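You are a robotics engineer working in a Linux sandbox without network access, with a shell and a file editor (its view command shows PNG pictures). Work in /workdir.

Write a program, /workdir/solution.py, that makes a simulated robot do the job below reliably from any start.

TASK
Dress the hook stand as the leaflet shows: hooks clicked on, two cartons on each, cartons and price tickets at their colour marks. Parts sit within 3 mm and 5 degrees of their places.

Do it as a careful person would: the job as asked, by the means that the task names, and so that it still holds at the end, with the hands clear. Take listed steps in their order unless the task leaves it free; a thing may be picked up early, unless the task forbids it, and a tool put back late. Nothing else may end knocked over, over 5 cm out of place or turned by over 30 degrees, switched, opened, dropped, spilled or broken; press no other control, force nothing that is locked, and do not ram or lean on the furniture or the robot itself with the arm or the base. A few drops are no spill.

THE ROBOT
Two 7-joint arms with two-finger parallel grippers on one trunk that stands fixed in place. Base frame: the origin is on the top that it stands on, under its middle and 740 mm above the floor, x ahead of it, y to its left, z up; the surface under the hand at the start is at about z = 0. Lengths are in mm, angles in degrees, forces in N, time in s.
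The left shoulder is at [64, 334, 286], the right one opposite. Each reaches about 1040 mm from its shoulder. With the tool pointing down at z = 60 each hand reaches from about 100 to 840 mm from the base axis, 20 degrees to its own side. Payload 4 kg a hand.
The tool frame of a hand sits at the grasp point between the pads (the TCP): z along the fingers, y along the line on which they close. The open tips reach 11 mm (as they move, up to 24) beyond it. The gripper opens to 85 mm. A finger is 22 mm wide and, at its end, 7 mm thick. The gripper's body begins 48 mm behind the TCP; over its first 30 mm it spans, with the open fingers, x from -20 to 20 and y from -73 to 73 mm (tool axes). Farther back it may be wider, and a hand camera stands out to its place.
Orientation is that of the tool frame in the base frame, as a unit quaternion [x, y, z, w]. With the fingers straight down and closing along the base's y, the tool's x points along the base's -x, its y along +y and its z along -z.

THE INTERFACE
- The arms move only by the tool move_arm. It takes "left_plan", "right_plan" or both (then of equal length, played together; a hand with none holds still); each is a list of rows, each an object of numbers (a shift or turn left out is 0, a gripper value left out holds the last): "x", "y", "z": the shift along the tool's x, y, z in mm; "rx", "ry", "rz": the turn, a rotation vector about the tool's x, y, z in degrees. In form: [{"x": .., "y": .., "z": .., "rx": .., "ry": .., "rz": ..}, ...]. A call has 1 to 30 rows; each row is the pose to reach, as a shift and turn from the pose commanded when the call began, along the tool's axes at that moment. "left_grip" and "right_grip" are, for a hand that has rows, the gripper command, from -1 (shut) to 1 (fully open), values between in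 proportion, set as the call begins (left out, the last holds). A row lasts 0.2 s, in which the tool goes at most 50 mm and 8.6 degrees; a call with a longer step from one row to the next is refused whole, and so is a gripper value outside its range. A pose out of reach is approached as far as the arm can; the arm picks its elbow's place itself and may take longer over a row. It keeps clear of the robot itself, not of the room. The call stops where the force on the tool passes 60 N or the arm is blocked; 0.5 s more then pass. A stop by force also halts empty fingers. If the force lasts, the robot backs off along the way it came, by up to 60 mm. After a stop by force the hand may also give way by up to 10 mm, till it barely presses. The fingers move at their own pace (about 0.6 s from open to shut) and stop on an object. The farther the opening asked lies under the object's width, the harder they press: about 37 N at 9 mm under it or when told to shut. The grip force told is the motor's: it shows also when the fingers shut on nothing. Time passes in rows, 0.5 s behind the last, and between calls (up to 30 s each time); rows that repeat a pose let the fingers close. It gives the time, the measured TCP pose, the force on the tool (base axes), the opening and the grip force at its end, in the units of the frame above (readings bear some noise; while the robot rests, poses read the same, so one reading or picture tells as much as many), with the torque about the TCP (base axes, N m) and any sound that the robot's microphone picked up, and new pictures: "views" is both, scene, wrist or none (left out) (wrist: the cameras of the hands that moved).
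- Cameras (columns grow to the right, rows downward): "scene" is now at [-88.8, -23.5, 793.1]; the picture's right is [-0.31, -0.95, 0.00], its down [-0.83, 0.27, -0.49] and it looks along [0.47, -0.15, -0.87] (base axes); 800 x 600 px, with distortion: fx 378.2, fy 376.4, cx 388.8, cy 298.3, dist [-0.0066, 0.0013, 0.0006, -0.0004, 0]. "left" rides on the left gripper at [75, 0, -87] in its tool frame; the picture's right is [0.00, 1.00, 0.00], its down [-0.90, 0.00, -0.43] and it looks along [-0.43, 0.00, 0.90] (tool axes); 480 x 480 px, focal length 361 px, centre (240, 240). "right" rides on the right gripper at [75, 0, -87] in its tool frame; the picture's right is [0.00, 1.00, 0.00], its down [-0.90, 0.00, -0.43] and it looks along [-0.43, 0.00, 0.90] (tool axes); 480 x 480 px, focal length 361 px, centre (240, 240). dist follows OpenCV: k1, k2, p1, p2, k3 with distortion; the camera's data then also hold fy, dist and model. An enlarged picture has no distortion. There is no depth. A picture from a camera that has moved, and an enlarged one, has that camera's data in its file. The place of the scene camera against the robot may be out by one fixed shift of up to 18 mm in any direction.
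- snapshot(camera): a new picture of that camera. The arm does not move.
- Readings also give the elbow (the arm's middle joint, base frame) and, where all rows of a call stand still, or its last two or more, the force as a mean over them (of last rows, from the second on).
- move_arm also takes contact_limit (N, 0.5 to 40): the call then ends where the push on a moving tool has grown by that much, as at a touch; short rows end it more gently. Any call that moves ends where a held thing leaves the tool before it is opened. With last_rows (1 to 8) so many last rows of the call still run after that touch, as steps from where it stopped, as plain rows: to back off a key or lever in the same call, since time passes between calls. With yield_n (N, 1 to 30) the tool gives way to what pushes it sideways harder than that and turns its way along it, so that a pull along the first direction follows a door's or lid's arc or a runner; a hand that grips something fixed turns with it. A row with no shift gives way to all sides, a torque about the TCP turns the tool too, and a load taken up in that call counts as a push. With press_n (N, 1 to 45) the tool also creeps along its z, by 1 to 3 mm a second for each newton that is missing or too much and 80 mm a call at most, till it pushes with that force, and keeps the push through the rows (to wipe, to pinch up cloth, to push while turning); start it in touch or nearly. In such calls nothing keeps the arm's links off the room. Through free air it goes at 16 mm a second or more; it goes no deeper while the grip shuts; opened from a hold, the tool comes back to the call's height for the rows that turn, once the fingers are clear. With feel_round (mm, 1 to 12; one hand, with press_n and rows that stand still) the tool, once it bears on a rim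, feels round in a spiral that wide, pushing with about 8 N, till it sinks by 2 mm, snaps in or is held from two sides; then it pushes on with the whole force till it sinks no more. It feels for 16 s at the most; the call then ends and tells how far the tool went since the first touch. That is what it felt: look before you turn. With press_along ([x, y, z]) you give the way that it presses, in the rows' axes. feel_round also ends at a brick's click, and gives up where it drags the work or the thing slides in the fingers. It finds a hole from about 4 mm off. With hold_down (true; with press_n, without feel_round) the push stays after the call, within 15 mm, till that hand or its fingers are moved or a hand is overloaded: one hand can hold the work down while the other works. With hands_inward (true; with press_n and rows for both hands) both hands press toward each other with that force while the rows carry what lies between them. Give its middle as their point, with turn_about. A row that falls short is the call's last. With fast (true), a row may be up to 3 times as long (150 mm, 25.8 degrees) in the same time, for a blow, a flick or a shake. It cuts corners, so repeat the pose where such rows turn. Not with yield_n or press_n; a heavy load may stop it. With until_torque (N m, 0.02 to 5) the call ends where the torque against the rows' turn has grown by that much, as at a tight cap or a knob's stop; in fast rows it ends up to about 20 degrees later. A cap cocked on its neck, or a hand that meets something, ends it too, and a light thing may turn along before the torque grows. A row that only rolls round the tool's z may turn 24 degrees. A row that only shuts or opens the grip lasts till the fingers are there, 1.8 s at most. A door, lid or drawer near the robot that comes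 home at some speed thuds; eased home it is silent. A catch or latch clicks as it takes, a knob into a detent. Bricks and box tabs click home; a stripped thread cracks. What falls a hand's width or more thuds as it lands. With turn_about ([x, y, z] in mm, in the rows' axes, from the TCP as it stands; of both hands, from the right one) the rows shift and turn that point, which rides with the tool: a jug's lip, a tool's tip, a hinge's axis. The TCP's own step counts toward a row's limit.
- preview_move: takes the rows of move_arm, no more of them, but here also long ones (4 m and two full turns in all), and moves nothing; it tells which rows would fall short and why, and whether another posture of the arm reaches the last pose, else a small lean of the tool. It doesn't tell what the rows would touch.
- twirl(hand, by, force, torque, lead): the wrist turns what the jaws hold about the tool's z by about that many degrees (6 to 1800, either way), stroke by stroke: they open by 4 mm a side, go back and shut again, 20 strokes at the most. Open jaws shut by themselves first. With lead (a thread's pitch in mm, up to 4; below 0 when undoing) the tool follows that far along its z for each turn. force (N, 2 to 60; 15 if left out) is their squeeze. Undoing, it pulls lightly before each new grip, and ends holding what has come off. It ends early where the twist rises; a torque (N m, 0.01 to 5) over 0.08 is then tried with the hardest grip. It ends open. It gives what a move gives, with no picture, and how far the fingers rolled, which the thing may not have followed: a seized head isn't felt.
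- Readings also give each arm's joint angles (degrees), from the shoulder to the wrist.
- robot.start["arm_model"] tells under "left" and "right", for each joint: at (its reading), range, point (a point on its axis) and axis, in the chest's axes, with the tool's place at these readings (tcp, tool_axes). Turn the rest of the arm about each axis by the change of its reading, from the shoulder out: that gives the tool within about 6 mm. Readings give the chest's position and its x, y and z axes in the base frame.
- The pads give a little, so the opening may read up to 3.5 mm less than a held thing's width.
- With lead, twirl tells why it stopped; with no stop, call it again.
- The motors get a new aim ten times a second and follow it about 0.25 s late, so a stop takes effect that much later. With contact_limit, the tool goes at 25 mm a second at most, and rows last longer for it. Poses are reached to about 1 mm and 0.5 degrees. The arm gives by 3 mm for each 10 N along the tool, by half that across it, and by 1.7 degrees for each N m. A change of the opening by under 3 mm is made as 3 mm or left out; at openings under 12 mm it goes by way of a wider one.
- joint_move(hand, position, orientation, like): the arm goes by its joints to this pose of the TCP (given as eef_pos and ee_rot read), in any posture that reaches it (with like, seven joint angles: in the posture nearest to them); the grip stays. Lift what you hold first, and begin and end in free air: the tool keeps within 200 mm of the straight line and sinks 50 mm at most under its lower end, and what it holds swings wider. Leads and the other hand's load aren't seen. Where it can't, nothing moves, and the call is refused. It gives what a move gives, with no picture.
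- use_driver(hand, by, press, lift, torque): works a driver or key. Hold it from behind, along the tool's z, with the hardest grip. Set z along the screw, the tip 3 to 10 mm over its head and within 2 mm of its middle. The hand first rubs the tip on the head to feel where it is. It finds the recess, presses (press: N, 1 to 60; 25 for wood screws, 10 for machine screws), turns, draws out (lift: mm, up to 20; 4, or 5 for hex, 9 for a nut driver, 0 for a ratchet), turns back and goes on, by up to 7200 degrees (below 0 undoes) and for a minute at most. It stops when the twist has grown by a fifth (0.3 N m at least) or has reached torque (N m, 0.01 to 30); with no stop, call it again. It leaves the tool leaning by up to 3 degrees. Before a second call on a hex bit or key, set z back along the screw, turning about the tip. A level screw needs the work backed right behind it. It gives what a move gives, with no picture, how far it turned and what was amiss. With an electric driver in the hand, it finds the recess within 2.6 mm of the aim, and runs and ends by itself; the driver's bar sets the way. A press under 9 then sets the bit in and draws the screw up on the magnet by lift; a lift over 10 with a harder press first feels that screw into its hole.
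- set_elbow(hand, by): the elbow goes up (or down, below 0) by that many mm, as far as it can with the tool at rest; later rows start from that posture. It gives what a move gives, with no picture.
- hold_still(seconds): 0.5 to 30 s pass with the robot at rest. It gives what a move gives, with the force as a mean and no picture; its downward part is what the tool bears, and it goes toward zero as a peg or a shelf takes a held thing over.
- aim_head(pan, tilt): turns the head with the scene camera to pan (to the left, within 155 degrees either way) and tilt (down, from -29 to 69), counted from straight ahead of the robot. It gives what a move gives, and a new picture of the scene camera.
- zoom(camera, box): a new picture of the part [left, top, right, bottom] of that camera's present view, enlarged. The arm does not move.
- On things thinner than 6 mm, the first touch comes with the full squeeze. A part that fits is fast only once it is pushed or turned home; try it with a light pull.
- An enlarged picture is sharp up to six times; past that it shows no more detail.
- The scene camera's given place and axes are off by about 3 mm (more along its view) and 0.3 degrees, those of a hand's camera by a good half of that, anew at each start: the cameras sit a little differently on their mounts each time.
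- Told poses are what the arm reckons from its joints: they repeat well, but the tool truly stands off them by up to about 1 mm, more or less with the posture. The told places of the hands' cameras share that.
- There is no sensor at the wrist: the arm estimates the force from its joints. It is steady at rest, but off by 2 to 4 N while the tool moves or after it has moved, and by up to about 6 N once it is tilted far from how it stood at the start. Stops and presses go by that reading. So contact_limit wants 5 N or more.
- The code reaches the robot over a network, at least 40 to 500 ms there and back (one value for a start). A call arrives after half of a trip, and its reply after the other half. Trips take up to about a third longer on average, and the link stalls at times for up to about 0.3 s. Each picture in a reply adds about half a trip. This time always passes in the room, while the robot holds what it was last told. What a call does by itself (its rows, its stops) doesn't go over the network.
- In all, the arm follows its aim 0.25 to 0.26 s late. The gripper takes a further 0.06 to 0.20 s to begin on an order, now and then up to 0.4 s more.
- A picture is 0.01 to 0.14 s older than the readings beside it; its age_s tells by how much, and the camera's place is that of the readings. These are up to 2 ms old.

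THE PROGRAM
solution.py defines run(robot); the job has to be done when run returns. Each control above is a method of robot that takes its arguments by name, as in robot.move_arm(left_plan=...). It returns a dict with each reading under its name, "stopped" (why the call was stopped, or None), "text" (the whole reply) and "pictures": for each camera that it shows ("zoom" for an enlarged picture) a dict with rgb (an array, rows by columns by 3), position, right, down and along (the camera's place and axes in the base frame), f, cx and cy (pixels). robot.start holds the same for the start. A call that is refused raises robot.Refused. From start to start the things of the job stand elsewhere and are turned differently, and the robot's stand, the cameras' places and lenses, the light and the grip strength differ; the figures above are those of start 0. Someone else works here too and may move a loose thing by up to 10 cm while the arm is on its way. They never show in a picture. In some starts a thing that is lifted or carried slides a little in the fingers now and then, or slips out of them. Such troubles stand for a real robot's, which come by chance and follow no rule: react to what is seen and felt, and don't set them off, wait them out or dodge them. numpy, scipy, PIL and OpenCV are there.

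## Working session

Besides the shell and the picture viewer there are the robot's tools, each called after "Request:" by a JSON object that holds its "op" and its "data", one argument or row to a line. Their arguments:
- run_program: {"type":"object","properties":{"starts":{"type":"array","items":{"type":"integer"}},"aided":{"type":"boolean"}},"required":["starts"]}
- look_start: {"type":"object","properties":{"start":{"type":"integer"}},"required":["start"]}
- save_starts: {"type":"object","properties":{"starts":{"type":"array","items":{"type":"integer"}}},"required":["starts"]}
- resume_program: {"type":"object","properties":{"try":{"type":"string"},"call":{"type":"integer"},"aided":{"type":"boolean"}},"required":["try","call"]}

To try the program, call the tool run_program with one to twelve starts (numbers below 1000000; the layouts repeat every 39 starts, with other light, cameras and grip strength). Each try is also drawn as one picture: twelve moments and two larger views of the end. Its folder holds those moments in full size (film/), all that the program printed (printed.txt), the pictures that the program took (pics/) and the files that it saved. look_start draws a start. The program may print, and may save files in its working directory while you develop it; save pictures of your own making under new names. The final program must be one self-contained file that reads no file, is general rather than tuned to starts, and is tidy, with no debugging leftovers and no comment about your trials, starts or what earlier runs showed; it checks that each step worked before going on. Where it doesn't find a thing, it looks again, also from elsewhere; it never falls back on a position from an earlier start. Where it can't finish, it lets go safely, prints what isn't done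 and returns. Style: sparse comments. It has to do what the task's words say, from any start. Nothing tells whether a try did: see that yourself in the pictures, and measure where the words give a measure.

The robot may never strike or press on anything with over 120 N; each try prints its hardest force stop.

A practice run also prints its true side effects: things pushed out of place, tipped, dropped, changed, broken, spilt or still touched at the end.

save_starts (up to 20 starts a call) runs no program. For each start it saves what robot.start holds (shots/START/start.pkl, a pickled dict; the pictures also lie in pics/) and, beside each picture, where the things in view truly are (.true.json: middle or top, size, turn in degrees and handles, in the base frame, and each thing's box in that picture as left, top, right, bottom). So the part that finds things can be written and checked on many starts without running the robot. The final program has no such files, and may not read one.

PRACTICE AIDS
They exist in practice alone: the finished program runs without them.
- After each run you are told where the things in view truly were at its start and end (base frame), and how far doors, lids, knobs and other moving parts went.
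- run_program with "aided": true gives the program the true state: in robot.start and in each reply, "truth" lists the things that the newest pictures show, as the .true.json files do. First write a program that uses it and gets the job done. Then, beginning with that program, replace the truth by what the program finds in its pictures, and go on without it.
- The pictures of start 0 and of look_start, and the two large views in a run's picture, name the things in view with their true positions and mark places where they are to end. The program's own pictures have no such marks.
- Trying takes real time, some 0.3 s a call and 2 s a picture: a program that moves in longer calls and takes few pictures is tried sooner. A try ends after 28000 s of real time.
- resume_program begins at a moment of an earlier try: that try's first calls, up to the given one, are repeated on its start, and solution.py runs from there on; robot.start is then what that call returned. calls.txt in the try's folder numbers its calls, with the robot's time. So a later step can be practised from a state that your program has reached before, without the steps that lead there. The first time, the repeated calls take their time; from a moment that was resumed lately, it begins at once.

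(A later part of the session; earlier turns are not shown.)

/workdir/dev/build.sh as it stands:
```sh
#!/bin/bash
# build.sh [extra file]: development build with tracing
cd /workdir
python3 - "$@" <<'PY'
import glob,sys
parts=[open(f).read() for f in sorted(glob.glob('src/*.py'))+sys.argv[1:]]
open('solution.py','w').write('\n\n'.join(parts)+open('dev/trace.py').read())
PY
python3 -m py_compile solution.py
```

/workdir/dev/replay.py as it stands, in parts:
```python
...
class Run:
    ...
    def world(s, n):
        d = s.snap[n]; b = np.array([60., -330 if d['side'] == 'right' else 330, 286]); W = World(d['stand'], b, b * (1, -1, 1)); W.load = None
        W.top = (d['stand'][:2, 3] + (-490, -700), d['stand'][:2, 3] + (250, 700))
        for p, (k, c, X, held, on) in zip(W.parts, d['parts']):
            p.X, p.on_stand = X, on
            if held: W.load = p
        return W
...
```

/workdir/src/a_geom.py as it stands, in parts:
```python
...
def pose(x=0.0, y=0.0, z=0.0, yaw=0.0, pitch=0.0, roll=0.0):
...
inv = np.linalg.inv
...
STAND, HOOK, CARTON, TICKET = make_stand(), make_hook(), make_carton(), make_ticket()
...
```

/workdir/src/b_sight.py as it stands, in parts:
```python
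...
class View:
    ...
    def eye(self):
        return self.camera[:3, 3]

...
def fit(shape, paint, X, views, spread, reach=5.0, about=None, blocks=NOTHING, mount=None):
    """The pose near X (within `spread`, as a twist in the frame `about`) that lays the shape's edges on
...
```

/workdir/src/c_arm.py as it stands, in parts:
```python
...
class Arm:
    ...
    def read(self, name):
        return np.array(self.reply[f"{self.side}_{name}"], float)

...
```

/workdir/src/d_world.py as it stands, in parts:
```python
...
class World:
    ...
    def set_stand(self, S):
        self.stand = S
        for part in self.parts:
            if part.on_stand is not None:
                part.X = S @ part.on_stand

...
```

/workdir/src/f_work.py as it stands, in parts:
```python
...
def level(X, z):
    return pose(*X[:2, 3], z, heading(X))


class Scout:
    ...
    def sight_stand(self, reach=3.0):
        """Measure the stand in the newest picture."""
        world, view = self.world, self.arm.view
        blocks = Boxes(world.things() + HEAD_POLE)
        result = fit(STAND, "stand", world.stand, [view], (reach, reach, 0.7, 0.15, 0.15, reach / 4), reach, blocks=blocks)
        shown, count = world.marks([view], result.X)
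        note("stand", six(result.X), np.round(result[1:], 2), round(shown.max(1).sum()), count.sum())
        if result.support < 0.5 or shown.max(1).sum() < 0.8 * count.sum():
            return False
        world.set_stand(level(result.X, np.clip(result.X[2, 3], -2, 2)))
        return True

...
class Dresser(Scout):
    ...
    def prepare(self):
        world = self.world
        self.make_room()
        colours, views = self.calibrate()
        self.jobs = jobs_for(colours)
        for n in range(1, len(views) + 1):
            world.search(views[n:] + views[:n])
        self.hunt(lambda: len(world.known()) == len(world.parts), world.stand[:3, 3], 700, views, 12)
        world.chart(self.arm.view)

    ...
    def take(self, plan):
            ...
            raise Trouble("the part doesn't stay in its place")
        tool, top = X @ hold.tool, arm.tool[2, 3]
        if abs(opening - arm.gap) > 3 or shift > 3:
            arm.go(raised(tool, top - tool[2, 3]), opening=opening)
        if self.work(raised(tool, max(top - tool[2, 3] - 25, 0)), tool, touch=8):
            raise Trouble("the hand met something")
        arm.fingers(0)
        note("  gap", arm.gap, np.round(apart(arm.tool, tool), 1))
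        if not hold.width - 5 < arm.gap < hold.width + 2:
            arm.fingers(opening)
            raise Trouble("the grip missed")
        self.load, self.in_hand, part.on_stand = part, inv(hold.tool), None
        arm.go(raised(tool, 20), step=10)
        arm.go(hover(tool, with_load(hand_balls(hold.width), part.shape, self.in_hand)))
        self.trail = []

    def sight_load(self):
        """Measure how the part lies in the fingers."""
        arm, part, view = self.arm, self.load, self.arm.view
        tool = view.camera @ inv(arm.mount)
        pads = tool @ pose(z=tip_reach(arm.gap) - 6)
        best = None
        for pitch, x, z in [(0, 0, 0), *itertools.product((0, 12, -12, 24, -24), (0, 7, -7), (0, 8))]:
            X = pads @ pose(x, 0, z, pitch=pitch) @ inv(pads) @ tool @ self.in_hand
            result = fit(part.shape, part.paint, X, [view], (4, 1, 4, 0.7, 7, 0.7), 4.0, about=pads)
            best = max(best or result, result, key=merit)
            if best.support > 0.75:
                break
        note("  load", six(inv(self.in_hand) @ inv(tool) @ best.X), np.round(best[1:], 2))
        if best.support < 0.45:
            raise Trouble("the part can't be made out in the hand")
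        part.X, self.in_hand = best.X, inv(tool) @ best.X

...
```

View /tmp/m.png

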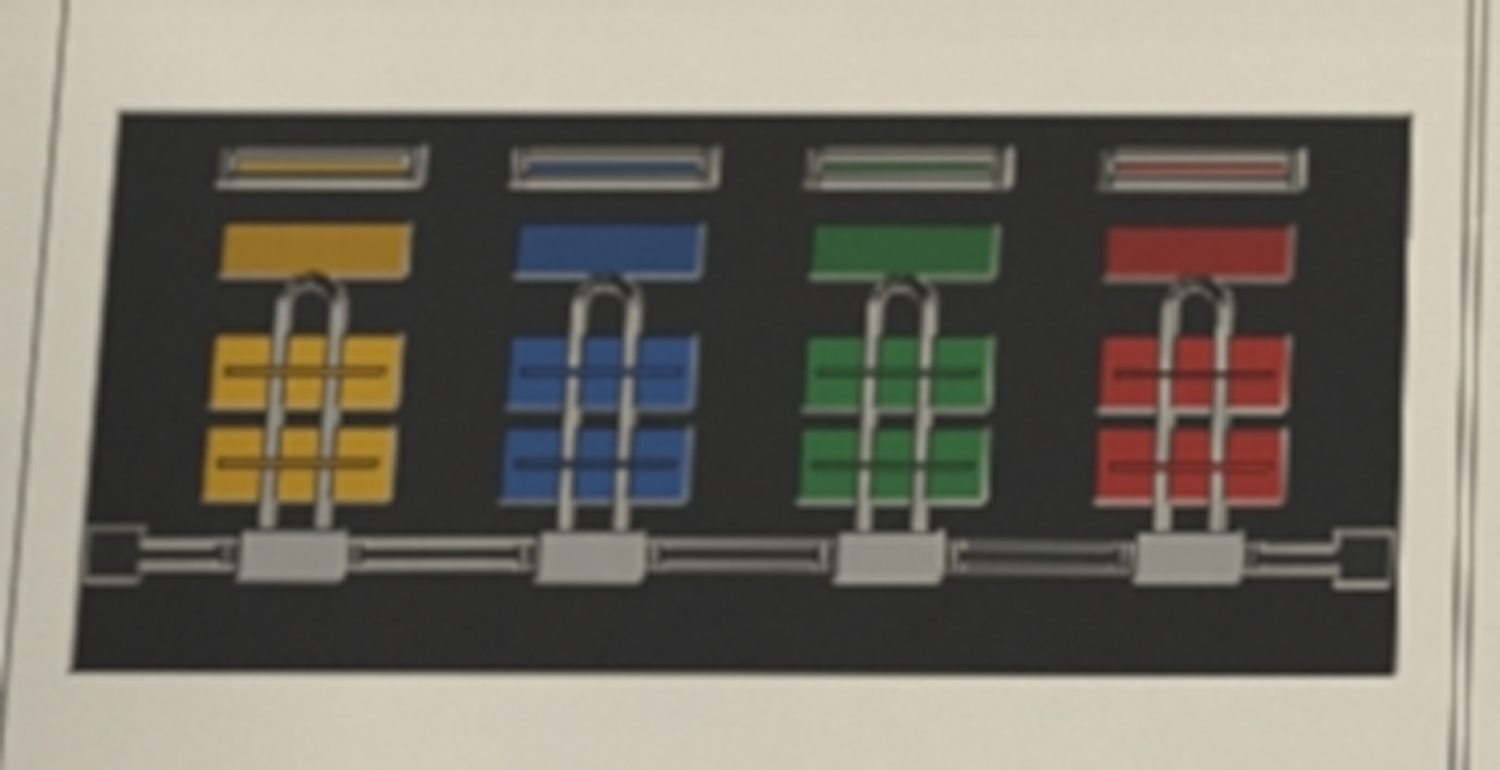

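```bash
cd /workdir && for r in 008 009 010; do echo "== $r"; cat runs/${r}_start0/printed.txt | cut -c1-260 | tail -45; done; ls runs/010_start0 runs/012_start0
```

```text
== 008
left t 4.4 [299.8, 449.5, 400.7] err [-0.2 -0.5  0.7] [0.1 0.  0. ] F [1.0, -0.3, 0.0] gap 85.2 J [ 62 -24  57  97  20  96 175] stop None ["left joints allow a turn about the tool's z of: [30.0, -360.0]"]
right t 9.8 [399.4, -299.5, 350.1] err [-0.6  0.5  0.1] [-0.1  0.2  0. ] F [-0.2, -0.2, 1.1] gap 85.2 J [-14   5 -21  94   2  82  -7] stop None ["right joints allow a turn about the tool's z of: [170.0, -180.0]"]
right t 12.3 [334.4, -68.7, 101.8] err [-0.5 -0.   0.3] [ 0.1  0.1 -0.1] F [0.0, 0.1, -0.3] gap 45.2 J [ 16  44 -30  95   7  66 -39] stop None ["right joints allow a turn about the tool's z of: [210.0, -270.0]"]
right t 15.3 [334.6, -68.9, 41.4] err [-0.3 -0.2 -0.1] [ 0.1 -0.  -0.2] F [-0.3, -0.4, 1.5] gap 45.2 J [ 17  50 -27  97   9  58 -39] stop None ["right joints allow a turn about the tool's z of: [200.0, -270.0]"]
right t 17.0 [334.5, -69.0, 41.3] err [-0.4 -0.3 -0.2] [ 0.2 -0.  -0.2] F [-0.3, 0.0, 0.7] gap 30.0 J [ 17  50 -27  97   9  58 -39] stop None ["right joints allow a turn about the tool's z of: [200.0, -270.0]"]
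right t 18.8 [335.0, -68.4, 242.1] err [0.1 0.3 0.6] [ 0.2 -0.  -0.2] F [0.3, 0.9, -0.5] gap 30.0 J [ 14  33 -33  85   2  86 -39] stop None ["right joints allow a turn about the tool's z of: [160.0, -270.0]"]
right t 20.3 [262.3, -171.0, 222.0] err [-0.8  0.   0.2] [-0.1 -0.1  0.1] F [0.9, -0.4, 1.2] gap 30.0 J [  1  15 -32 112  -3  71 -32] stop None ["right joints allow a turn about the tool's z of: [150.0, -300.0]"]
right t 21.9 [262.0, -171.6, 214.3] err [0. 0. 0.] [0. 0. 0.] F [-2.2, -1.1, 2.0] gap 30.0 J [  1  16 -32 113  -3  70 -32] stop stopped in row 5 (right hand): the force on the tool changed by as much as was asked; the commanded pose now lies on the row's line,
right t 23.1 [262.7, -171.1, 214.7] err [0.7 0.5 0.4] [-0.1 -0.   0. ] F [-0.2, -0.3, 0.3] gap 42.4 J [  2  16 -32 113  -2  70 -32] stop None ["right joints allow a turn about the tool's z of: [150.0, -300.0]"]
right t 23.9 [263.8, -170.3, 237.5] err [0.7 0.7 0.7] [-0.1 -0.1  0.1] F [-0.5, 0.7, -0.2] gap 42.4 J [  1  14 -32 110  -3  74 -32] stop None ["right joints allow a turn about the tool's z of: [150.0, -300.0]"]
right t 25.1 [263.7, -170.2, 237.3] err [0.6 0.8 0.5] [-0.1  0.   0.1] F [-0.3, 0.9, -0.1] gap 0.0 J [  1  14 -32 110  -3  74 -32] stop None ["right joints allow a turn about the tool's z of: [150.0, -300.0]"]
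right t 25.9 [253.7, -170.8, 222.5] err [ 0.7  0.2 -0. ] [-0.1  0.   0.1] F [1.1, -0.3, 1.3] gap 0.0 J [  2  14 -32 113  -4  71 -32] stop None ["right joints allow a turn about the tool's z of: [150.0, -300.0]"]
right t 27.5 [254.1, -170.8, 222.1] err [1.1 0.2 9.6] [-0.2 -0.1  0.2] F [-1.8, -2.9, 26.6] gap 0.0 J [  2  14 -32 113  -3  71 -32] stop None ["right joints allow a turn about the tool's z of: [150.0, -300.0]"]
right t 28.5 [254.0, -170.5, 222.0] err [ 1.   0.5 13.5] [-0.2 -0.1  0.2] F [-3.5, -3.9, 37.9] gap 0.0 J [  2  14 -32 113  -3  71 -32] stop None ["right joints allow a turn about the tool's z of: [150.0, -300.0]"]
right t 29.2 [253.9, -170.4, 221.8] err [ 0.9  0.6 15.3] [-0.3 -0.1  0.2] F [-4.2, -4.3, 43.9] gap 0.0 J [  2  14 -32 114  -3  71 -32] stop None ["right joints allow a turn about the tool's z of: [150.0, -300.0]"]
right t 30.0 [253.8, -170.4, 221.6] err [ 0.8  0.6 17.1] [-0.3 -0.1  0.2] F [-5.1, -4.7, 49.4] gap 0.0 J [  2  14 -32 114  -3  71 -32] stop None ["right joints allow a turn about the tool's z of: [150.0, -300.0]"]
right t 30.8 [253.7, -170.6, 221.3] err [ 0.7  0.4 18.8] [-0.3 -0.1  0.1] F [-5.8, -5.1, 55.0] gap 0.0 J [  2  14 -32 114  -3  71 -32] stop None ["right joints allow a turn about the tool's z of: [150.0, -300.0]"]
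right t 31.6 [253.9, -171.1, 205.4] err [ 0.9 -0.1  4.9] [-0.2  0.   0. ] F [-0.3, -1.4, 15.9] gap 0.0 J [  2  16 -32 115  -3  68 -33] stop None ["right joints allow a turn about the tool's z of: [150.0, -300.0]", 'heard: snap']
right t 32.4 [253.9, -171.1, 205.4] err [ 0.9 -0.1  6.9] [-0.3  0.   0.1] F [-2.3, -2.4, 23.8] gap 0.0 J [  2  16 -32 115  -3  68 -33] stop None ["right joints allow a turn about the tool's z of: [150.0, -300.0]"]
right t 33.1 [253.9, -171.1, 205.3] err [ 0.9 -0.1  8.8] [-0.3  0.   0.2] F [-2.5, -3.0, 28.9] gap 0.0 J [  2  16 -32 115  -3  68 -33] stop None ["right joints allow a turn about the tool's z of: [150.0, -300.0]"]
right t 33.9 [253.9, -171.0, 205.3] err [ 0.9  0.  10.8] [-0.3 -0.1  0.2] F [-3.4, -3.7, 32.6] gap 0.0 J [  2  16 -32 115  -3  68 -33] stop None ["right joints allow a turn about the tool's z of: [150.0, -300.0]"]
right t 34.9 [254.2, -170.6, 264.7] err [1.2 0.4 0.2] [ 0.  -0.2  0.1] F [0.4, 1.4, -0.8] gap 0.0 J [  1  10 -32 109  -5  79 -31] stop None ["right joints allow a turn about the tool's z of: [150.0, -300.0]"]
right t 39.2 [287.0, -618.7, 127.8] err [0.7 0.7 0.1] [ 0.1 -0.1 -0. ] F [-0.7, 0.6, 0.3] gap 66.4 J [-43  30   3 106   9  57  31] stop None ["right joints allow a turn about the tool's z of: [280.0, -210.0]"]
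right t 42.2 [286.5, -619.1, 67.4] err [ 0.2  0.3 -0.3] [ 0.1 -0.3 -0. ] F [-1.6, -0.4, 2.5] gap 66.4 J [-43  36   3 109   9  47  30] stop None ["right joints allow a turn about the tool's z of: [280.0, -200.0]"]
right t 43.7 [286.8, -619.0, 69.0] err [0.5 0.4 1.3] [ 0.1 -0.3 -0. ] F [-1.8, 0.0, 4.4] gap 50.4 J [-43  36   3 109   9  48  30] stop None ["right joints allow a turn about the tool's z of: [280.0, -200.0]"]
right t 44.9 [286.4, -618.7, 198.2] err [0.1 0.7 0.5] [-0.1 -0.4 -0. ] F [-1.5, 1.2, -1.8] gap 50.4 J [-43  23   3 100   8  68  33] stop None ["right joints allow a turn about the tool's z of: [280.0, -200.0]"]
right t 48.5 [356.1, -170.2, 144.5] err [1.5 0.8 0.5] [ 0.1 -0.1 -0. ] F [1.1, -0.1, 0.4] gap 50.4 J [ 11  27 -17 108   1  59 -27] stop None ["right joints allow a turn about the tool's z of: [220.0, -280.0]"]
right t 51.9 [286.0, -170.6, 138.2] err [1.4 0.4 0.2] [ 0.1 -0.1 -0. ] F [1.5, 1.6, 0.9] gap 50.4 J [ 13  22 -18 120  -1  52 -30] stop None ["right joints allow a turn about the tool's z of: [230.0, -290.0]"]
right t 53.0 [286.0, -170.6, 137.2] err [1.4 0.4 2.4] [-0.  -0.1 -0.1] F [0.4, 1.4, 7.4] gap 50.4 J [ 13  22 -18 120  -1  52 -30] stop None ["right joints allow a turn about the tool's z of: [230.0, -290.0]"]
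right t 54.8 [286.0, -170.6, 137.2] err [1.4 0.4 2.4] [ 0.1 -0.1 -0. ] F [0.8, 2.0, 1.9] gap 62.4 J [ 13  22 -18 120  -1  52 -30] stop None ["right joints allow a turn about the tool's z of: [230.0, -290.0]"]
right t 55.8 [306.2, -170.5, 215.4] err [1.6 0.5 0.9] [ 0.2 -0.4 -0.1] F [1.6, 0.2, -0.9] gap 62.4 J [ 11  15 -18 110  -3  68 -28] stop None ["right joints allow a turn about the tool's z of: [160.0, -290.0]"]
right t 59.0 [208.2, -39.6, 99.0] err [ 1.1  0.5 -0.3] [-0.2  0.1 -0. ] F [0.0, 1.5, 1.1] gap 62.4 J [ 21  40 -17 115 -28  53 -36] stop None ["right joints allow a turn about the tool's z of: [190.0, -320.0]"]
right t 61.6 [208.5, -39.3, 49.2] err [ 1.4  0.8 -0.1] [-0.1 -0.  -0.2] F [0.0, 1.2, 1.4] gap 62.4 J [ 21  47 -17 116 -28  46 -32] stop None ["right joints allow a turn about the tool's z of: [170.0, -310.0]"]
right t 63.3 [208.6, -39.4, 49.4] err [1.5 0.7 0.1] [-0.2 -0.  -0. ] F [-0.9, 1.2, 0.9] gap 50.0 J [ 21  47 -17 116 -28  46 -32] stop None ["right joints allow a turn about the tool's z of: [170.0, -310.0]"]
right t 64.5 [208.4, -39.6, 149.4] err [1.3 0.5 0.1] [-0.1 -0.1 -0.2] F [1.9, 0.7, -0.1] gap 50.0 J [ 21  33 -17 113 -28  61 -39] stop None ["right joints allow a turn about the tool's z of: [180.0, -320.0]"]
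right t 66.7 [402.8, -85.0, 155.3] err [0. 0. 0.] [0. 0. 0.] F [0.3, 1.6, 0.4] gap 50.0 J [ 14  48 -12  76 -14  89 -34] stop stopped in row 8 (right hand): the force on the tool passed its limit at 60 N (the readings are from after the stop); the commanded pos
right t 69.3 [397.6, -99.3, 138.2] err [0. 0. 0.] [0. 0. 0.] F [-0.4, 1.5, 2.0] gap 50.0 J [ 14  49 -12  78 -12  87 -31] stop stopped in row 10 (right hand): the force on the tool changed by as much as was asked; the commanded pose now lies on the row's line, 
right t 70.9 [398.1, -97.8, 138.3] err [0.5 1.5 0.1] [ 0.2 -0.  -0.2] F [-2.1, 2.2, 3.0] gap 61.6 J [ 14  49 -12  78 -12  87 -32] stop None ["right joints allow a turn about the tool's z of: [180.0, -270.0]", 'heard: thud', 'stops so far: 1, the hardest at 60 
right t 72.1 [451.9, -160.1, 126.1] err [ 0.2 10.9 12.8] [-3.3 -3.1  0.7] F [-9.8, 19.3, 29.8] gap 62.8 J [ 13  54 -10  68  -2  94 -22] stop None ["right joints allow a turn about the tool's z of: [190.0, -240.0]", 'stops so far: 1, the hardest at 60 N']
== 009
left t 2.3 [400.1, 149.9, 400.1] err [ 0.1 -0.1  0.1] [0. 0. 0.] F [4.0, -0.8, 1.1] gap 85.2 J [ 33  10   7  79  -1  92 153] stop  []
left t 15.7 [429.6, -20.6, 415.3] err [-0.4  0.3  0.2] [-0.1 -0.  -0.1] F [1.6, -0.7, 0.6] gap 85.2 J [ 17  12   3  97 -59  68 -82] stop  []
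right t 20.6 [429.2, -330.9, 230.2] err [-0.8 -0.9  0.2] [0.  0.  0.1] F [-1.1, -0.4, 1.8] gap 85.2 J [-15  14 -18 106   5  60 -95] stop  []
right t 22.1 [429.4, -329.9, 230.3] err [-0.6  0.1  0.3] [0.  0.  0.1] F [-1.0, -0.7, 1.6] gap 85.2 J [-15  14 -18 106   5  60 -95] stop  []
right t 23.5 [429.4, -330.0, 230.1] err [-0.6  0.   0.1] [0.  0.  0.1] F [-1.1, -0.8, 1.5] gap 58.0 J [-15  14 -18 106   5  60 -95] stop  []
right t 25.0 [429.4, -330.0, 230.1] err [-0.6  0.   0.1] [0.  0.  0.1] F [-1.1, -0.6, 1.7] gap 34.0 J [-15  14 -18 106   5  60 -95] stop  []
right t 26.4 [429.4, -330.0, 230.0] err [-0.6  0.   0. ] [0.  0.  0.1] F [-0.8, -0.7, 1.3] gap 0.0 J [-15  14 -18 106   5  60 -95] stop  []
right t 29.6 [429.3, -329.8, 229.5] err [-0.7  0.2 -0.5] [ 0.1 -0.1  0. ] F [0.5, 0.7, -0.2] gap 58.0 J [-28  17 -35 106  11  61 -11] stop  []
right t 32.8 [429.6, -330.3, 230.2] err [-0.4 -0.3  0.2] [ 0.2 -0.1  0.3] F [1.4, 1.3, 0.6] gap 58.0 J [-42  22 -57 105  20  63  69] stop  []
== 010
right t 57.9 [336.0, -69.1, 42.5] err [ 1.  -0.4 -0. ] [ 0.2 -0.1  0.1] F [-0.9, 1.0, 3.1] gap 45.6 J [ 10  55 -41  96  20  61 -49] stop  []
right t 59.4 [336.0, -68.7, 42.8] err [ 1.  -0.   0.3] [-0.2 -0.1 -0. ] F [0.3, 0.9, 0.6] gap 30.0 J [ 10  55 -41  96  21  62 -50] stop  []
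right t 61.0 [335.1, -68.1, 243.2] err [0.1 0.6 0.7] [-0.2 -0.1 -0. ] F [0.3, 1.5, -2.4] gap 30.0 J [  6  38 -50  84  10  88 -49] stop  []
right t 62.9 [262.3, -256.5, 223.5] err [-0.8  0.5  0.7] [ 0.  -0.1  0. ] F [-0.2, -0.6, -0.2] gap 30.0 J [-30  15 -52 116   4  73 -25] stop  []
right t 63.7 [263.6, -256.8, 220.5] err [ 0.5  0.2 -0.3] [ 0.  -0.1  0. ] F [-0.2, 0.4, -0.6] gap 30.0 J [-30  16 -52 117   5  72 -25] stop  []
left t 65.1 [314.4, -14.8, 284.9] err [-0.3 -0.2 -0.2] [ 0.3  0.  -0. ] F [3.3, -0.8, 1.6] gap 85.2 J [ 31  12   8 114 -52  60 -69] stop  []
right t 66.2 [263.6, -256.9, 216.4] err [ 0.5  0.1 -0.4] [ 0.  -0.1  0. ] F [0.0, 0.9, -0.1] gap 30.0 J [-30  16 -52 117   5  72 -26] stop  []
   height 23.6
right t 67.0 [263.2, -256.6, 215.8] err [0.1 0.4 1. ] [0.  0.1 0. ] F [-0.8, 0.5, 2.6] gap 30.0 J [-29  16 -52 117   5  71 -26] stop  []
   height 23.0
right t 67.8 [262.7, -257.2, 212.3] err [-0.4 -0.2 -0.5] [0.  0.3 0.1] F [-3.1, 1.6, 1.4] gap 30.0 J [-29  17 -52 118   5  71 -26] stop  []
   height 19.5
right t 68.6 [262.8, -257.0, 210.7] err [-0.3  0.  -0.1] [0.1 0.1 0.1] F [-2.8, 1.3, 1.7] gap 30.0 J [-29  17 -52 118   6  70 -26] stop  []
   height 17.9
right t 69.3 [262.8, -257.5, 208.8] err [-0.3 -0.5  0. ] [0.  0.1 0.1] F [-3.4, 1.5, 2.5] gap 30.0 J [-29  17 -51 118   6  70 -26] stop  []
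   height 16.0
right t 70.1 [262.6, -256.9, 206.3] err [-0.5  0.1 -0.5] [0.  0.1 0.2] F [-2.4, 1.8, 2.1] gap 30.0 J [-29  17 -51 118   6  70 -26] stop  []
   height 13.5
right t 70.9 [262.8, -257.4, 204.6] err [-0.3 -0.4 -0.2] [0.  0.1 0.1] F [-2.5, 0.4, 2.4] gap 30.0 J [-28  18 -51 118   6  69 -26] stop  []
   height 11.8
right t 72.4 [264.1, -256.8, 204.7] err [ 1.   0.2 -0.1] [-0.2 -0.2 -0.3] F [-0.3, 0.6, 0.4] gap 42.4 J [-28  17 -51 118   6  69 -27] stop  []
right t 73.2 [263.1, -256.4, 238.0] err [-0.   0.6  0.2] [-0.2 -0.4 -0.3] F [0.3, -0.5, -1.5] gap 42.0 J [-32  13 -54 115   4  75 -24] stop  []
right t 74.5 [263.1, -256.8, 238.1] err [-0.   0.2  0.3] [-0.2 -0.3 -0.3] F [0.3, 0.1, -1.6] gap 0.0 J [-32  14 -54 115   4  76 -24] stop  []
right t 75.3 [251.3, -257.4, 222.3] err [ 0.3 -0.4 -0.2] [0.  0.3 0.2] F [0.5, 0.9, 0.7] gap 0.0 J [-32  14 -54 118   4  72 -24] stop  []
right t 76.2 [251.4, -257.6, 217.9] err [ 0.4 -0.6 -0.6] [0.  0.2 0.1] F [0.2, 0.4, 0.6] gap 0.0 J [-31  15 -53 119   4  71 -25] stop  []
   height 13.4
right t 77.0 [251.3, -257.5, 215.8] err [ 0.3 -0.5 -0.7] [0.  0.2 0.1] F [-0.1, 0.8, 0.9] gap 0.0 J [-31  15 -53 119   4  71 -25] stop  []
   height 11.3
right t 77.8 [251.2, -257.4, 213.8] err [ 0.2 -0.4 -0.7] [0.  0.2 0.1] F [0.4, 0.3, 0.6] gap 0.0 J [-31  15 -53 119   4  71 -25] stop  []
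   height 9.3
right t 78.6 [251.3, -257.6, 211.5] err [ 0.3 -0.6 -1. ] [0.  0.2 0.1] F [-0.1, 0.4, 0.9] gap 0.0 J [-31  15 -53 119   5  70 -26] stop  []
   height 7.0
right t 79.4 [251.6, -257.3, 209.9] err [ 0.6 -0.3 -0.6] [0.  0.2 0.1] F [-0.4, -0.1, 1.2] gap 0.0 J [-30  16 -53 120   5  70 -26] stop  []
   height 5.4
right t 80.1 [251.1, -257.6, 207.8] err [ 0.1 -0.6 -0.7] [0.  0.3 0.1] F [0.2, 0.2, 1.4] gap 0.0 J [-30  16 -53 120   5  69 -26] stop  []
   height 3.3
right t 80.9 [251.3, -257.2, 206.6] err [ 0.3 -0.2  0.1] [0.  0.1 0.1] F [0.0, 0.9, 3.4] gap 0.0 J [-30  16 -53 120   5  69 -26] stop  []
   height 2.1
right t 81.7 [251.3, -257.2, 206.4] err [ 0.3 -0.2  1.9] [-0.1  0.1  0.1] F [-1.2, 0.6, 10.3] gap 0.0 J [-30  16 -53 120   5  69 -26] stop  []
   height 1.9
right t 82.5 [251.3, -257.2, 206.3] err [ 0.3 -0.2  3.8] [-0.1  0.1  0.1] F [-1.5, 0.2, 13.5] gap 0.0 J [-30  16 -53 120   5  69 -26] stop  []
   height 1.8
right t 83.3 [251.5, -257.5, 205.4] err [ 0.5 -0.5  4.9] [-0.1  0.1  0.1] F [-1.3, -0.3, 17.9] gap 0.0 J [-30  16 -52 120   5  69 -26] stop  ['heard: snap']
   height 0.9
right t 84.4 [251.1, -257.2, 263.6] err [ 0.1 -0.2 -0.9] [ 0.  -0.1  0.1] F [-1.2, 0.0, -0.6] gap 0.0 J [-34   8 -53 113   0  80 -20] stop  []
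runs/010_start0:
calls.txt
film
film.png
pics
printed.txt
solution.py

runs/012_start0:
calls.txt
film
film.png
pics
printed.txt
replies.pkl
solution.py
trace.txt
```

```bash
cd /workdir && python3 - <<'E'
import re
p='src/f_work.py'; s=open(p).read()
s=s.replace('''        best = None
        for pitch, x, z in [(0, 0, 0), *itertools.product((0, 12, -12, 24, -24), (0, 7, -7), (0, 8))]:
            X = pads @ pose(x, 0, z, pitch=pitch) @ inv(pads) @ tool @ self.in_hand
            result = fit(part.shape, part.paint, X, [view], (4, 1, 4, 0.7, 7, 0.7), 4.0, about=pads)
            best = max(best or result, result, key=merit)
            if best.support > 0.75:
                break
''','''        best, squeeze = None, np.eye(4)
        if part.shape is CARTON:
            axis = np.abs(self.in_hand[1, :3]).argmax()
            squeeze[axis, axis] = arm.gap / (2 * CARTON.solid.halves[0, axis])
        for pitch, x, z in [(0, 0, 0), *itertools.product((0, 12, -12, 24, -24), (0, 7, -7), (0, 8))]:
            X = pads @ pose(x, 0, z, pitch=pitch) @ inv(pads) @ tool @ self.in_hand
            result = fit(part.shape, part.paint, X @ squeeze, [view], (4, 1.5, 4, 0.7, 7, 0.7), 4.0, about=pads)
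            result = result._replace(X=result.X @ inv(squeeze))
            best = max(best or result, result, key=merit)
            if best.support > 0.8:
                break
''')
s=s.replace('''        world.set_stand(level(result.X, np.clip(result.X[2, 3], -2, 2)))
        return True''','''        if result.seen > 80:
            world.set_stand(level(result.X, np.clip(result.X[2, 3], -2, 2)))
        return True''')
s=s.replace("if not hold.width - 5 < arm.gap < hold.width + 2:","if not 0.8 * hold.width - 1.5 < arm.gap < hold.width + 2:")
s=s.replace("world.stand[:3, 3], 700, views, 12)","world.stand[:3, 3], 700, views, 6)")
open(p,'w').write(s)
E
dev/build.sh
```

```text
(no output)
```

Request:
{"op": "run_program", "data": {
  "starts": [0,1,2,3]
}}

```text
start 0: the program ran to its end; ended at 404 s after 174 calls; force stops 0; side effects: ticket plasters is still touched; picture: runs/013_start0/film.png
truly, at the start (base frame, mm): plaster carton middle [433.0, -698.0, 49.0], turned -33.0 degrees; plaster carton middle [294.0, 147.0, 49.0], turned -141.0 degrees; plaster ticket middle [165.0, -24.0, 27.0], turned 69.0 degrees; floss carton middle [437.0, -3.0, 49.0], turned 138.0 degrees; floss carton middle [390.0, -616.0, 49.0], turned -67.0 degrees; floss ticket middle [232.0, -50.0, 27.0], turned 69.0 degrees; bud carton middle [355.0, -726.0, 49.0], turned 159.0 degrees; bud carton middle [355.0, 81.0, 49.0], turned -159.0 degrees; bud ticket middle [132.0, -11.0, 27.0], turned 69.0 degrees; hair tie carton middle [313.0, 249.0, 49.0], turned 47.0 degrees; hair tie carton middle [284.0, -619.0, 49.0], turned 81.0 degrees; hair tie ticket middle [199.0, -37.0, 27.0], turned 69.0 degrees; loop hook middle [413.0, -535.0, 11.0],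 turned 90.0 degrees; loop hook middle [245.0, -539.0, 11.0], turned 75.0 degrees; loop hook middle [188.0, -618.0, 11.0], turned 97.0 degrees; loop hook middle [365.0, -65.0, 11.0], turned 97.0 degrees
truly, at the end (base frame, mm): plaster carton middle [312.0, -428.0, 119.0], turned 90.0 degrees; plaster carton middle [283.0, -429.0, 117.0], turned 90.0 degrees; plaster ticket middle [372.0, -431.0, 221.0], turned 90.0 degrees; floss carton middle [284.0, -343.0, 117.0], turned 90.0 degrees; floss carton middle [312.0, -343.0, 119.0], turned -90.0 degrees; floss ticket middle [232.0, -50.0, 27.0], turned 69.0 degrees; bud carton middle [312.0, -257.0, 119.0], turned 90.0 degrees; bud carton middle [285.0, -257.0, 117.0], turned 90.0 degrees; bud ticket middle [132.0, -11.0, 27.0], turned 69.0 degrees; hair tie carton middle [283.0, -171.0, 117.0], turned -90.0 degrees; hair tie carton middle [312.0, -171.0, 119.0], turned 90.0 degrees; hair tie ticket middle [199.0, -37.0, 27.0], turned 69.0 degrees; loop hook middle [294.0, -257.0, 165.0], turned 89.0 degrees; loop hook middle [294.0, -170.0, 165.0], turned 91.0 degrees; loop hook middle [294.0, -343.0, 165.0], turned 90.0 degrees; loop hook middle [294.0, -429.0, 165.0], turned 90.0 degrees
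Traceback (most recent call last):
  File "solution.py", line 1268, in dress
    self.do(job)
    ~~~~~~~^^^^^
  File "solution.py", line 1281, in do
    self.approach(job, plan.hold)
    ~~~~~~~~~~~~~^^^^^^^^^^^^^^^^
  File "solution.py", line 1386, in approach
    self.line_up(job.near)
    ~~~~~~~~~~~~^^^^^^^^^^
  File "solution.py", line 1390, in line_up
    self.measure()
    ~~~~~~~~~~~~^^
  File "solution.py", line 1375, in measure
    raise Trouble("the stand is not where it was")
<run_path>.Trouble: the stand is not where it was

During handling of the above exception, another exception occurred:

Traceback (most recent call last):
  File "solution.py", line 1516, in run
    _run(_Tap(robot))
    ~~~~^^^^^^^^^^^^^
  File "solution.py", line 1480, in run
    dresser.dress()
    ~~~~~~~~~~~~~^^
  File "solution.py", line 1273, in dress
    self.back_out()
    ~~~~~~~~~~~~~^^
  File "solution.py", line 1308, in back_out
    raise RuntimeError("load left")
RuntimeError: load left

calls 174 clock 403.6 cpu 27

start 1: the program ran to its end; ended at 391 s after 147 calls; force stops 0; side effects: none; picture: runs/013_start1/film.png
truly, at the start (base frame, mm): plaster carton middle [443.0, -644.0, 49.0], turned 20.0 degrees; plaster carton middle [185.0, 126.0, 49.0], turned 160.0 degrees; plaster ticket middle [157.0, -9.0, 27.0], turned 67.0 degrees; floss carton middle [415.0, -7.0, 49.0], turned 24.0 degrees; floss ticket middle [223.0, -37.0, 27.0], turned 67.0 degrees; bud carton middle [418.0, -785.0, 49.0], turned -171.0 degrees; bud carton middle [360.0, 67.0, 49.0], turned -19.0 degrees; bud ticket middle [124.0, 5.0, 27.0], turned 67.0 degrees; hair tie carton middle [310.0, 186.0, 49.0], turned -90.0 degrees; hair tie carton middle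 [240.0, -755.0, 49.0], turned 90.0 degrees; hair tie ticket middle [190.0, -23.0, 27.0], turned 67.0 degrees; loop hook middle [413.0, -572.0, 11.0], turned 104.0 degrees; loop hook middle [248.0, -550.0, 11.0], turned 103.0 degrees; loop hook middle [252.0, -617.0, 11.0], turned 98.0 degrees; loop hook middle [328.0, -70.0, 11.0], turned 86.0 degrees; hook stand middle [305.0, -300.0, 90.0], turned 90.0 degrees
truly, at the end (base frame, mm): plaster carton middle [284.0, -429.0, 117.0], turned 90.0 degrees; plaster carton middle [312.0, -429.0, 119.0], turned 90.0 degrees; plaster ticket middle [157.0, -9.0, 27.0], turned 67.0 degrees; floss carton middle [311.0, -343.0, 119.0], turned -90.0 degrees; floss carton middle [284.0, -342.0, 117.0], turned -90.0 degrees; floss ticket middle [223.0, -37.0, 27.0], turned 67.0 degrees; bud carton middle [283.0, -257.0, 116.0], turned 90.0 degrees; bud carton middle [416.0, -247.0, 19.0], turned 24.0 degrees; bud ticket middle [124.0, 5.0, 27.0], turned 67.0 degrees; hair tie carton middle [310.0, 186.0, 49.0], turned -90.0 degrees; hair tie carton middle [284.0, -170.0, 117.0], turned 90.0 degrees; hair tie ticket middle [190.0, -23.0, 27.0], turned 67.0 degrees; loop hook middle [294.0, -428.0, 165.0], turned 91.0 degrees; loop hook middle [294.0, -171.0, 165.0], turned 90.0 degrees; loop hook middle [294.0, -343.0, 165.0], turned 89.0 degrees; loop hook middle [294.0, -257.0, 165.0], turned 90.0 degrees
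Traceback (most recent call last):
  File "solution.py", line 1268, in dress
    self.do(job)
    ~~~~~~~^^^^^
  File "solution.py", line 1281, in do
    self.approach(job, plan.hold)
    ~~~~~~~~~~~~~^^^^^^^^^^^^^^^^
  File "solution.py", line 1386, in approach
    self.line_up(job.near)
    ~~~~~~~~~~~~^^^^^^^^^^
  File "solution.py", line 1396, in line_up
    raise Trouble("the part won't line up")
<run_path>.Trouble: the part won't line up

During handling of the above exception, another exception occurred:

Traceback (most recent call last):
  File "solution.py", line 1516, in run
    _run(_Tap(robot))
    ~~~~^^^^^^^^^^^^^
  File "solution.py", line 1480, in run
    dresser.dress()
    ~~~~~~~~~~~~~^^
  File "solution.py", line 1273, in dress
    self.back_out()
    ~~~~~~~~~~~~~^^
  File "solution.py", line 1304, in back_out
    arm.go(*self.trail[::-1], step=15)
    ~~~~~~^^^^^^^^^^^^^^^^^^^^^^^^^^^^
  File "solution.py", line 671, in go
    raise Trouble(stopped)
<run_path>.Trouble: stopped in row 4 (right hand): the held thing left the tool; the commanded pose is now the measured one

calls 147 clock 390.4 cpu 23

start 2: the program ran to its end; ended at 595 s after 229 calls; force stops 0; side effects: hung floss broken; picture: runs/013_start2/film.png
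truly, at the start (base frame, mm): plaster carton middle [330.0, -603.0, 49.0], turned -37.0 degrees; plaster carton middle [234.0, 208.0, 49.0], turned -98.0 degrees; plaster ticket middle [3.0, -121.0, 27.0], turned 86.0 degrees; floss carton middle [348.0, 49.0, 49.0], turned 144.0 degrees; floss carton middle [244.0, -648.0, 49.0], turned 8.0 degrees; floss ticket middle [75.0, -127.0, 27.0], turned 86.0 degrees; bud carton middle [333.0, -772.0, 49.0], turned -91.0 degrees; bud carton middle [308.0, 107.0, 49.0], turned -13.0 degrees; bud ticket middle [-33.0, -118.0, 27.0], turned 86.0 degrees; hair tie carton middle [312.0, 297.0, 49.0], turned 173.0 degrees; hair tie carton middle [274.0, -535.0, 49.0], turned 15.0 degrees; hair tie ticket middle [39.0, -124.0, 27.0], turned 86.0 degrees; loop hook middle [384.0, -532.0, 11.0], turned 102.0 degrees; loop hook middle [142.0, -595.0, 11.0], turned 88.0 degrees; loop hook middle [256.0, -15.0, 11.0], turned 89.0 degrees; hook stand middle [255.0, -250.0, 90.0], turned 90.0 degrees
truly, at the end (base frame, mm): plaster carton middle [233.0, -379.0, 117.0], turned -90.0 degrees; plaster carton middle [262.0, -379.0, 119.0], turned -90.0 degrees; plaster ticket middle [324.0, -379.0, 31.0], turned -90.0 degrees; floss carton middle [262.0, -293.0, 119.0], turned 90.0 degrees; floss carton middle [233.0, -293.0, 117.0], turned 90.0 degrees; floss ticket middle [75.0, -127.0, 27.0], turned 86.0 degrees; bud carton middle [234.0, -206.0, 117.0], turned -90.0 degrees; bud carton middle [262.0, -207.0, 119.0], turned -90.0 degrees; bud ticket middle [-33.0, -118.0, 27.0], turned 86.0 degrees; hair tie carton middle [261.0, -120.0, 119.0], turned -90.0 degrees; hair tie carton middle [234.0, -121.0, 117.0], turned 90.0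 degrees; hair tie ticket middle [39.0, -124.0, 27.0], turned 86.0 degrees; loop hook middle [244.0, -293.0, 165.0], turned 89.0 degrees; loop hook middle [244.0, -121.0, 165.0], turned 90.0 degrees; loop hook middle [244.0, -207.0, 165.0], turned 90.0 degrees; ticket holder middle [21.0, -123.0, 8.0], turned 86.0 degrees
left: ['green ticket', 'blue ticket', 'yellow ticket']
calls 229 clock 594.6 cpu 51

start 3: the program ran to its end; ended at 156 s after 57 calls; force stops 0; side effects: none; picture: runs/013_start3/film.png
truly, at the start (base frame, mm): plaster carton middle [429.0, -609.0, 49.0], turned 21.0 degrees; plaster carton middle [237.0, 52.0, 49.0], turned -66.0 degrees; plaster ticket middle [153.0, -140.0, 27.0], turned 77.0 degrees; floss carton middle [481.0, 64.0, 49.0], turned -101.0 degrees; floss carton middle [293.0, -656.0, 49.0], turned -164.0 degrees; floss ticket middle [223.0, -156.0, 27.0], turned 77.0 degrees; bud carton middle [417.0, -731.0, 49.0], turned 11.0 degrees; bud carton middle [299.0, 73.0, 49.0], turned 110.0 degrees; bud ticket middle [118.0, -131.0, 27.0], turned 77.0 degrees; hair tie carton middle [457.0, 181.0, 49.0], turned -19.0 degrees; hair tie carton middle [351.0, -578.0, 49.0], turned 91.0 degrees; hair tie ticket middle [188.0, -148.0, 27.0], turned 77.0 degrees; loop hook middle [466.0, -547.0, 11.0], turned 104.0 degrees; loop hook middle [273.0, -548.0, 11.0], turned 73.0 degrees; loop hook middle [372.0, -37.0, 11.0], turned 61.0 degrees; hook stand middle [355.0, -300.0, 90.0], turned 90.0 degrees
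truly, at the end (base frame, mm): plaster carton middle [429.0, -609.0, 49.0], turned 21.0 degrees; plaster carton middle [237.0, 52.0, 49.0], turned -66.0 degrees; plaster ticket middle [153.0, -140.0, 27.0], turned 77.0 degrees; floss carton middle [481.0, 64.0, 49.0], turned -101.0 degrees; floss ticket middle [223.0, -156.0, 27.0], turned 77.0 degrees; bud carton middle [299.0, 73.0, 49.0], turned 110.0 degrees; bud ticket middle [118.0, -131.0, 27.0], turned 77.0 degrees; hair tie carton middle [457.0, 181.0, 49.0], turned -19.0 degrees; hair tie carton middle [351.0, -578.0, 49.0], turned 91.0 degrees; hair tie ticket middle [188.0, -148.0, 27.0], turned 77.0 degrees; loop hook middle [344.0, -258.0, 165.0], turned 89.0 degrees; loop hook middle [344.0, -343.0, 165.0], turned 90.0 degrees; loop hook middle [131.0, -492.0, 11.0], turned 83.0 degrees; loop hook middle [344.0, -429.0, 165.0], turned 90.0 degrees; hook stand middle [355.0, -300.0, 90.0], turned 90.0 degrees; ticket holder middle [171.0, -144.0, 8.0], turned 77.0 degrees
left: ['hook at the yellow mark', 'back red carton', 'back green carton', 'back blue carton', 'back yellow carton', 'front red carton', 'front green carton', 'front blue carton', 'front yellow carton', 'red ticket', 'green ticket', 'blue ticket', 'yellow ticket']
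calls 57 clock 156.1 cpu 21
```

```bash
cd /workdir; ls runs | tail -5
```

```text
012_start0
013_start0
013_start1
013_start2
013_start3
```

```bash
cd /workdir && for n in 0 1 3; do echo "#### $n"; grep -v "^  \|^Trace\|^$" runs/013_start$n/trace.txt | cut -c1-170 | tail -n 24; done
```

```text
#### 0
[161  373.0] stand [255.2, -301.8, 0.0, 0.1, -0.0, 0.0] [  0.97 103.     0.97] 40 40.0
[162  375.5]   load [-0.0, -0.0, -0.1, 0.0, -0.1, 0.0] [  0.69 120.     0.99]
[162  375.5] stand [255.3, -301.8, 0.1, 0.1, 0.0, 0.0] [ 0.61 83.    0.97] 28 28.0
[162  375.5]   line up [-0.8, -1.6, -0.1, -0.0, 0.1, -0.1] 1.8
[163  378.8]   load [-0.1, 0.0, -0.0, -0.0, 0.1, -0.0] [  0.78 120.     0.97]
[163  378.8] stand [255.0, -301.6, -0.0, 0.1, -0.0, -0.0] [ 0.98 49.    0.98] 28 28.0
[163  378.8]   line up [0.1, 0.2, -0.3, -0.0, 0.2, -0.1] 0.6
[166  383.9] stand [255.1, -302.0, -0.1, 0.0, -0.0, -0.0] [  0.83 109.     0.92] 31 31.0
[166  383.9]   examine [0.0, 0.2, -5.1, 0.4, -2.6, 0.1] [  0.63 137.     0.93]
[166  383.9] ===== red ticket
[166  383.9] take red [165.4, -26.4, 7.0, -21.5, -0.1, -0.3] worth 22.0 lean [0.0, 40.0, 180.0] 72 None
[167  386.4] travel [173.0, -30.1, 132.7, -21.8, 40.1, 179.3] [0.9 0.4] [ 36.  32.  -1. 118. -38.  60. -30.] sag 9
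[167  386.4]   part [164.9, -25.9, 6.8, 158.9, 0.1, 0.4] [ 0.93 54.    0.65] 0.9
[169  392.3]   gap 50.0 [0.3 0.3]
[172  398.1] travel [381.4, -431.2, 240.7, -0.2, 40.2, 179.9] [0.6 0.2] [ -4.  37.  12.  81.   3. 102.  16.] sag 25
[172  398.1]   load [-1.4, -1.2, 0.1, 0.0, -6.8, -0.1] [ 0.81 75.    0.74]
[172  398.1] stand [255.2, -301.4, -0.2, -0.1, -0.0, -0.0] [  0.78 114.     0.94] 0 0.0
[173  400.6]   load [-0.9, -0.1, 0.8, 0.0, 6.0, 0.1] [ 0.91 74.    0.75]
[173  400.6] stand [254.9, -301.6, -0.4, -0.1, -0.0, -0.0] [  1. 102.   1.] 1 14.0
[173  400.6] TROUBLE the stand is not where it was
[174  403.6] Traceback (most recent call last):
<run_path>.Trouble: the stand is not where it was
During handling of the above exception, another exception occurred:
RuntimeError: load left
#### 1
[138  370.5]   gap 52.8 [1.6 0.1]
[141  376.9] travel [358.8, -257.5, 267.6, 0.2, 19.9, -179.9] [0.7 0.2] [14. 17.  5. 97. -4. 85. -7.] sag 3
[141  376.9]   load [27.3, -0.1, -2.6, -0.3, -18.7, -0.2] [  0.5  121.     0.84]
[141  376.9] stand [254.1, -299.5, 0.1, -0.0, -0.0, -0.0] [  0.97 114.     1.  ] 55 55.0
[142  379.8]   load [-5.9, -0.1, -4.1, -0.1, 10.0, -0.1] [  0.6  126.     0.92]
[142  379.8] stand [254.2, -299.6, 0.0, 0.0, -0.0, -0.0] [ 1. 59.  1.] 42 42.0
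[142  379.8]   line up [-5.7, 0.6, -5.2, -0.4, 9.7, -0.0] 12.6
[143  382.0]   load [-7.1, 0.5, -7.7, -0.2, 8.7, 0.4] [  0.6  129.     0.92]
[143  382.0] stand [254.2, -299.6, -0.0, 0.0, -0.0, -0.0] [ 0.98 44.    1.  ] 42 42.0
[143  382.0]   line up [-7.3, 0.1, -7.3, -0.1, 9.1, 0.3] 11.8
[144  384.2]   !  ['heard: pop']
[144  384.2]   load [0.2, 1.1, -0.0, -0.3, -1.7, 1.0] [  0.53 129.     0.94]
[144  384.2] stand [254.2, -299.5, 0.0, -0.0, -0.0, 0.0] [ 0.95 92.    1.  ] 42 42.0
[144  384.2]   line up [2.2, 0.9, -2.4, -0.6, -1.9, 0.9] 3.8
[145  386.1]   load [-31.1, -0.6, 7.5, -1.0, 30.9, -0.9] [ 0.55 60.    0.91]
[145  386.1] stand [253.8, -299.6, 0.2, -0.0, -0.0, 0.0] [ 0.94 88.    1.  ] 42 42.0
[145  386.1]   line up [-32.0, -0.5, 4.9, -0.8, 30.5, -0.7] 33.7
[146  388.7]   !  ['heard: snap']
[146  388.7] TROUBLE the part won't line up
[147  390.4]   ! stopped in row 4 (right hand): the held thing left the tool; the commanded pose is now the measured one ['heard: thud']
[147  390.4] Traceback (most recent call last):
<run_path>.Trouble: the part won't line up
During handling of the above exception, another exception occurred:
<run_path>.Trouble: stopped in row 4 (right hand): the held thing left the tool; the commanded pose is now the measured one
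#### 3
[ 49  145.3] travel [315.9, -254.6, 240.4, 0.1, 32.3, 180.0] [1.  0.1] [ 13.  23.   4. 100.  -6.  89.  -7.] sag 3
[ 49  145.3]   load [-0.3, 0.6, -1.1, -0.0, 0.3, -0.4] [  1. 134.   1.]
[ 49  145.3] stand [304.8, -298.3, 0.2, 0.1, 0.0, 0.0] [  0.98 160.     1.  ] 0 0.0
[ 50  146.5]   load [-0.1, 0.1, -0.1, -0.1, -0.1, -0.2] [  0.99 134.     1.  ]
[ 50  146.5] stand [304.8, -298.3, 0.5, 0.1, 0.0, 0.0] [  0.98 163.     1.  ] 0 0.0
[ 50  146.5]   line up [0.0, 0.0, -0.3, -0.0, -0.1, -0.1] 0.4
[ 54  151.6] stand [304.5, -298.4, 0.3, 0.1, 0.1, -0.0] [  0.95 170.     1.  ] 0 0.0
[ 54  151.6]   examine [0.3, 0.1, 0.9, -0.7, -0.1, -0.0] [  1. 116.   1.]
[ 55  154.2]   ! stopped in row 3 (right hand): the force on the tool changed by as much as was asked; the commanded pose now lies on the row's line, as far along as t ['
[ 55  154.2]   press [0.8, 0.3, 0.4, -0.0, -0.1, 0.0] [-1.1  1.1  3.1] True
[ 57  156.1] stand [304.6, -298.3, 0.4, 0.1, 0.1, 0.0] [  0.94 188.     1.  ] 0 0.0
[ 57  156.1]   examine [0.1, -0.2, -0.8, -0.7, -1.1, -0.0] [  1. 108.   1.]
[ 57  156.1] ===== hook at the yellow mark
[ 57  156.1] TROUBLE there is no way to take the part
[ 57  156.1] ===== hook at the yellow mark
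[ 57  156.1] TROUBLE there is no way to take the part
[ 57  156.1] ===== hook at the yellow mark
[ 57  156.1] TROUBLE there is no way to take the part
[ 57  156.1] ===== hook at the yellow mark
[ 57  156.1] TROUBLE there is no way to take the part
[ 57  156.1] ===== hook at the yellow mark
[ 57  156.1] TROUBLE there is no way to take the part
[ 57  156.1] ===== hook at the yellow mark
[ 57  156.1] TROUBLE there is no way to take the part
```

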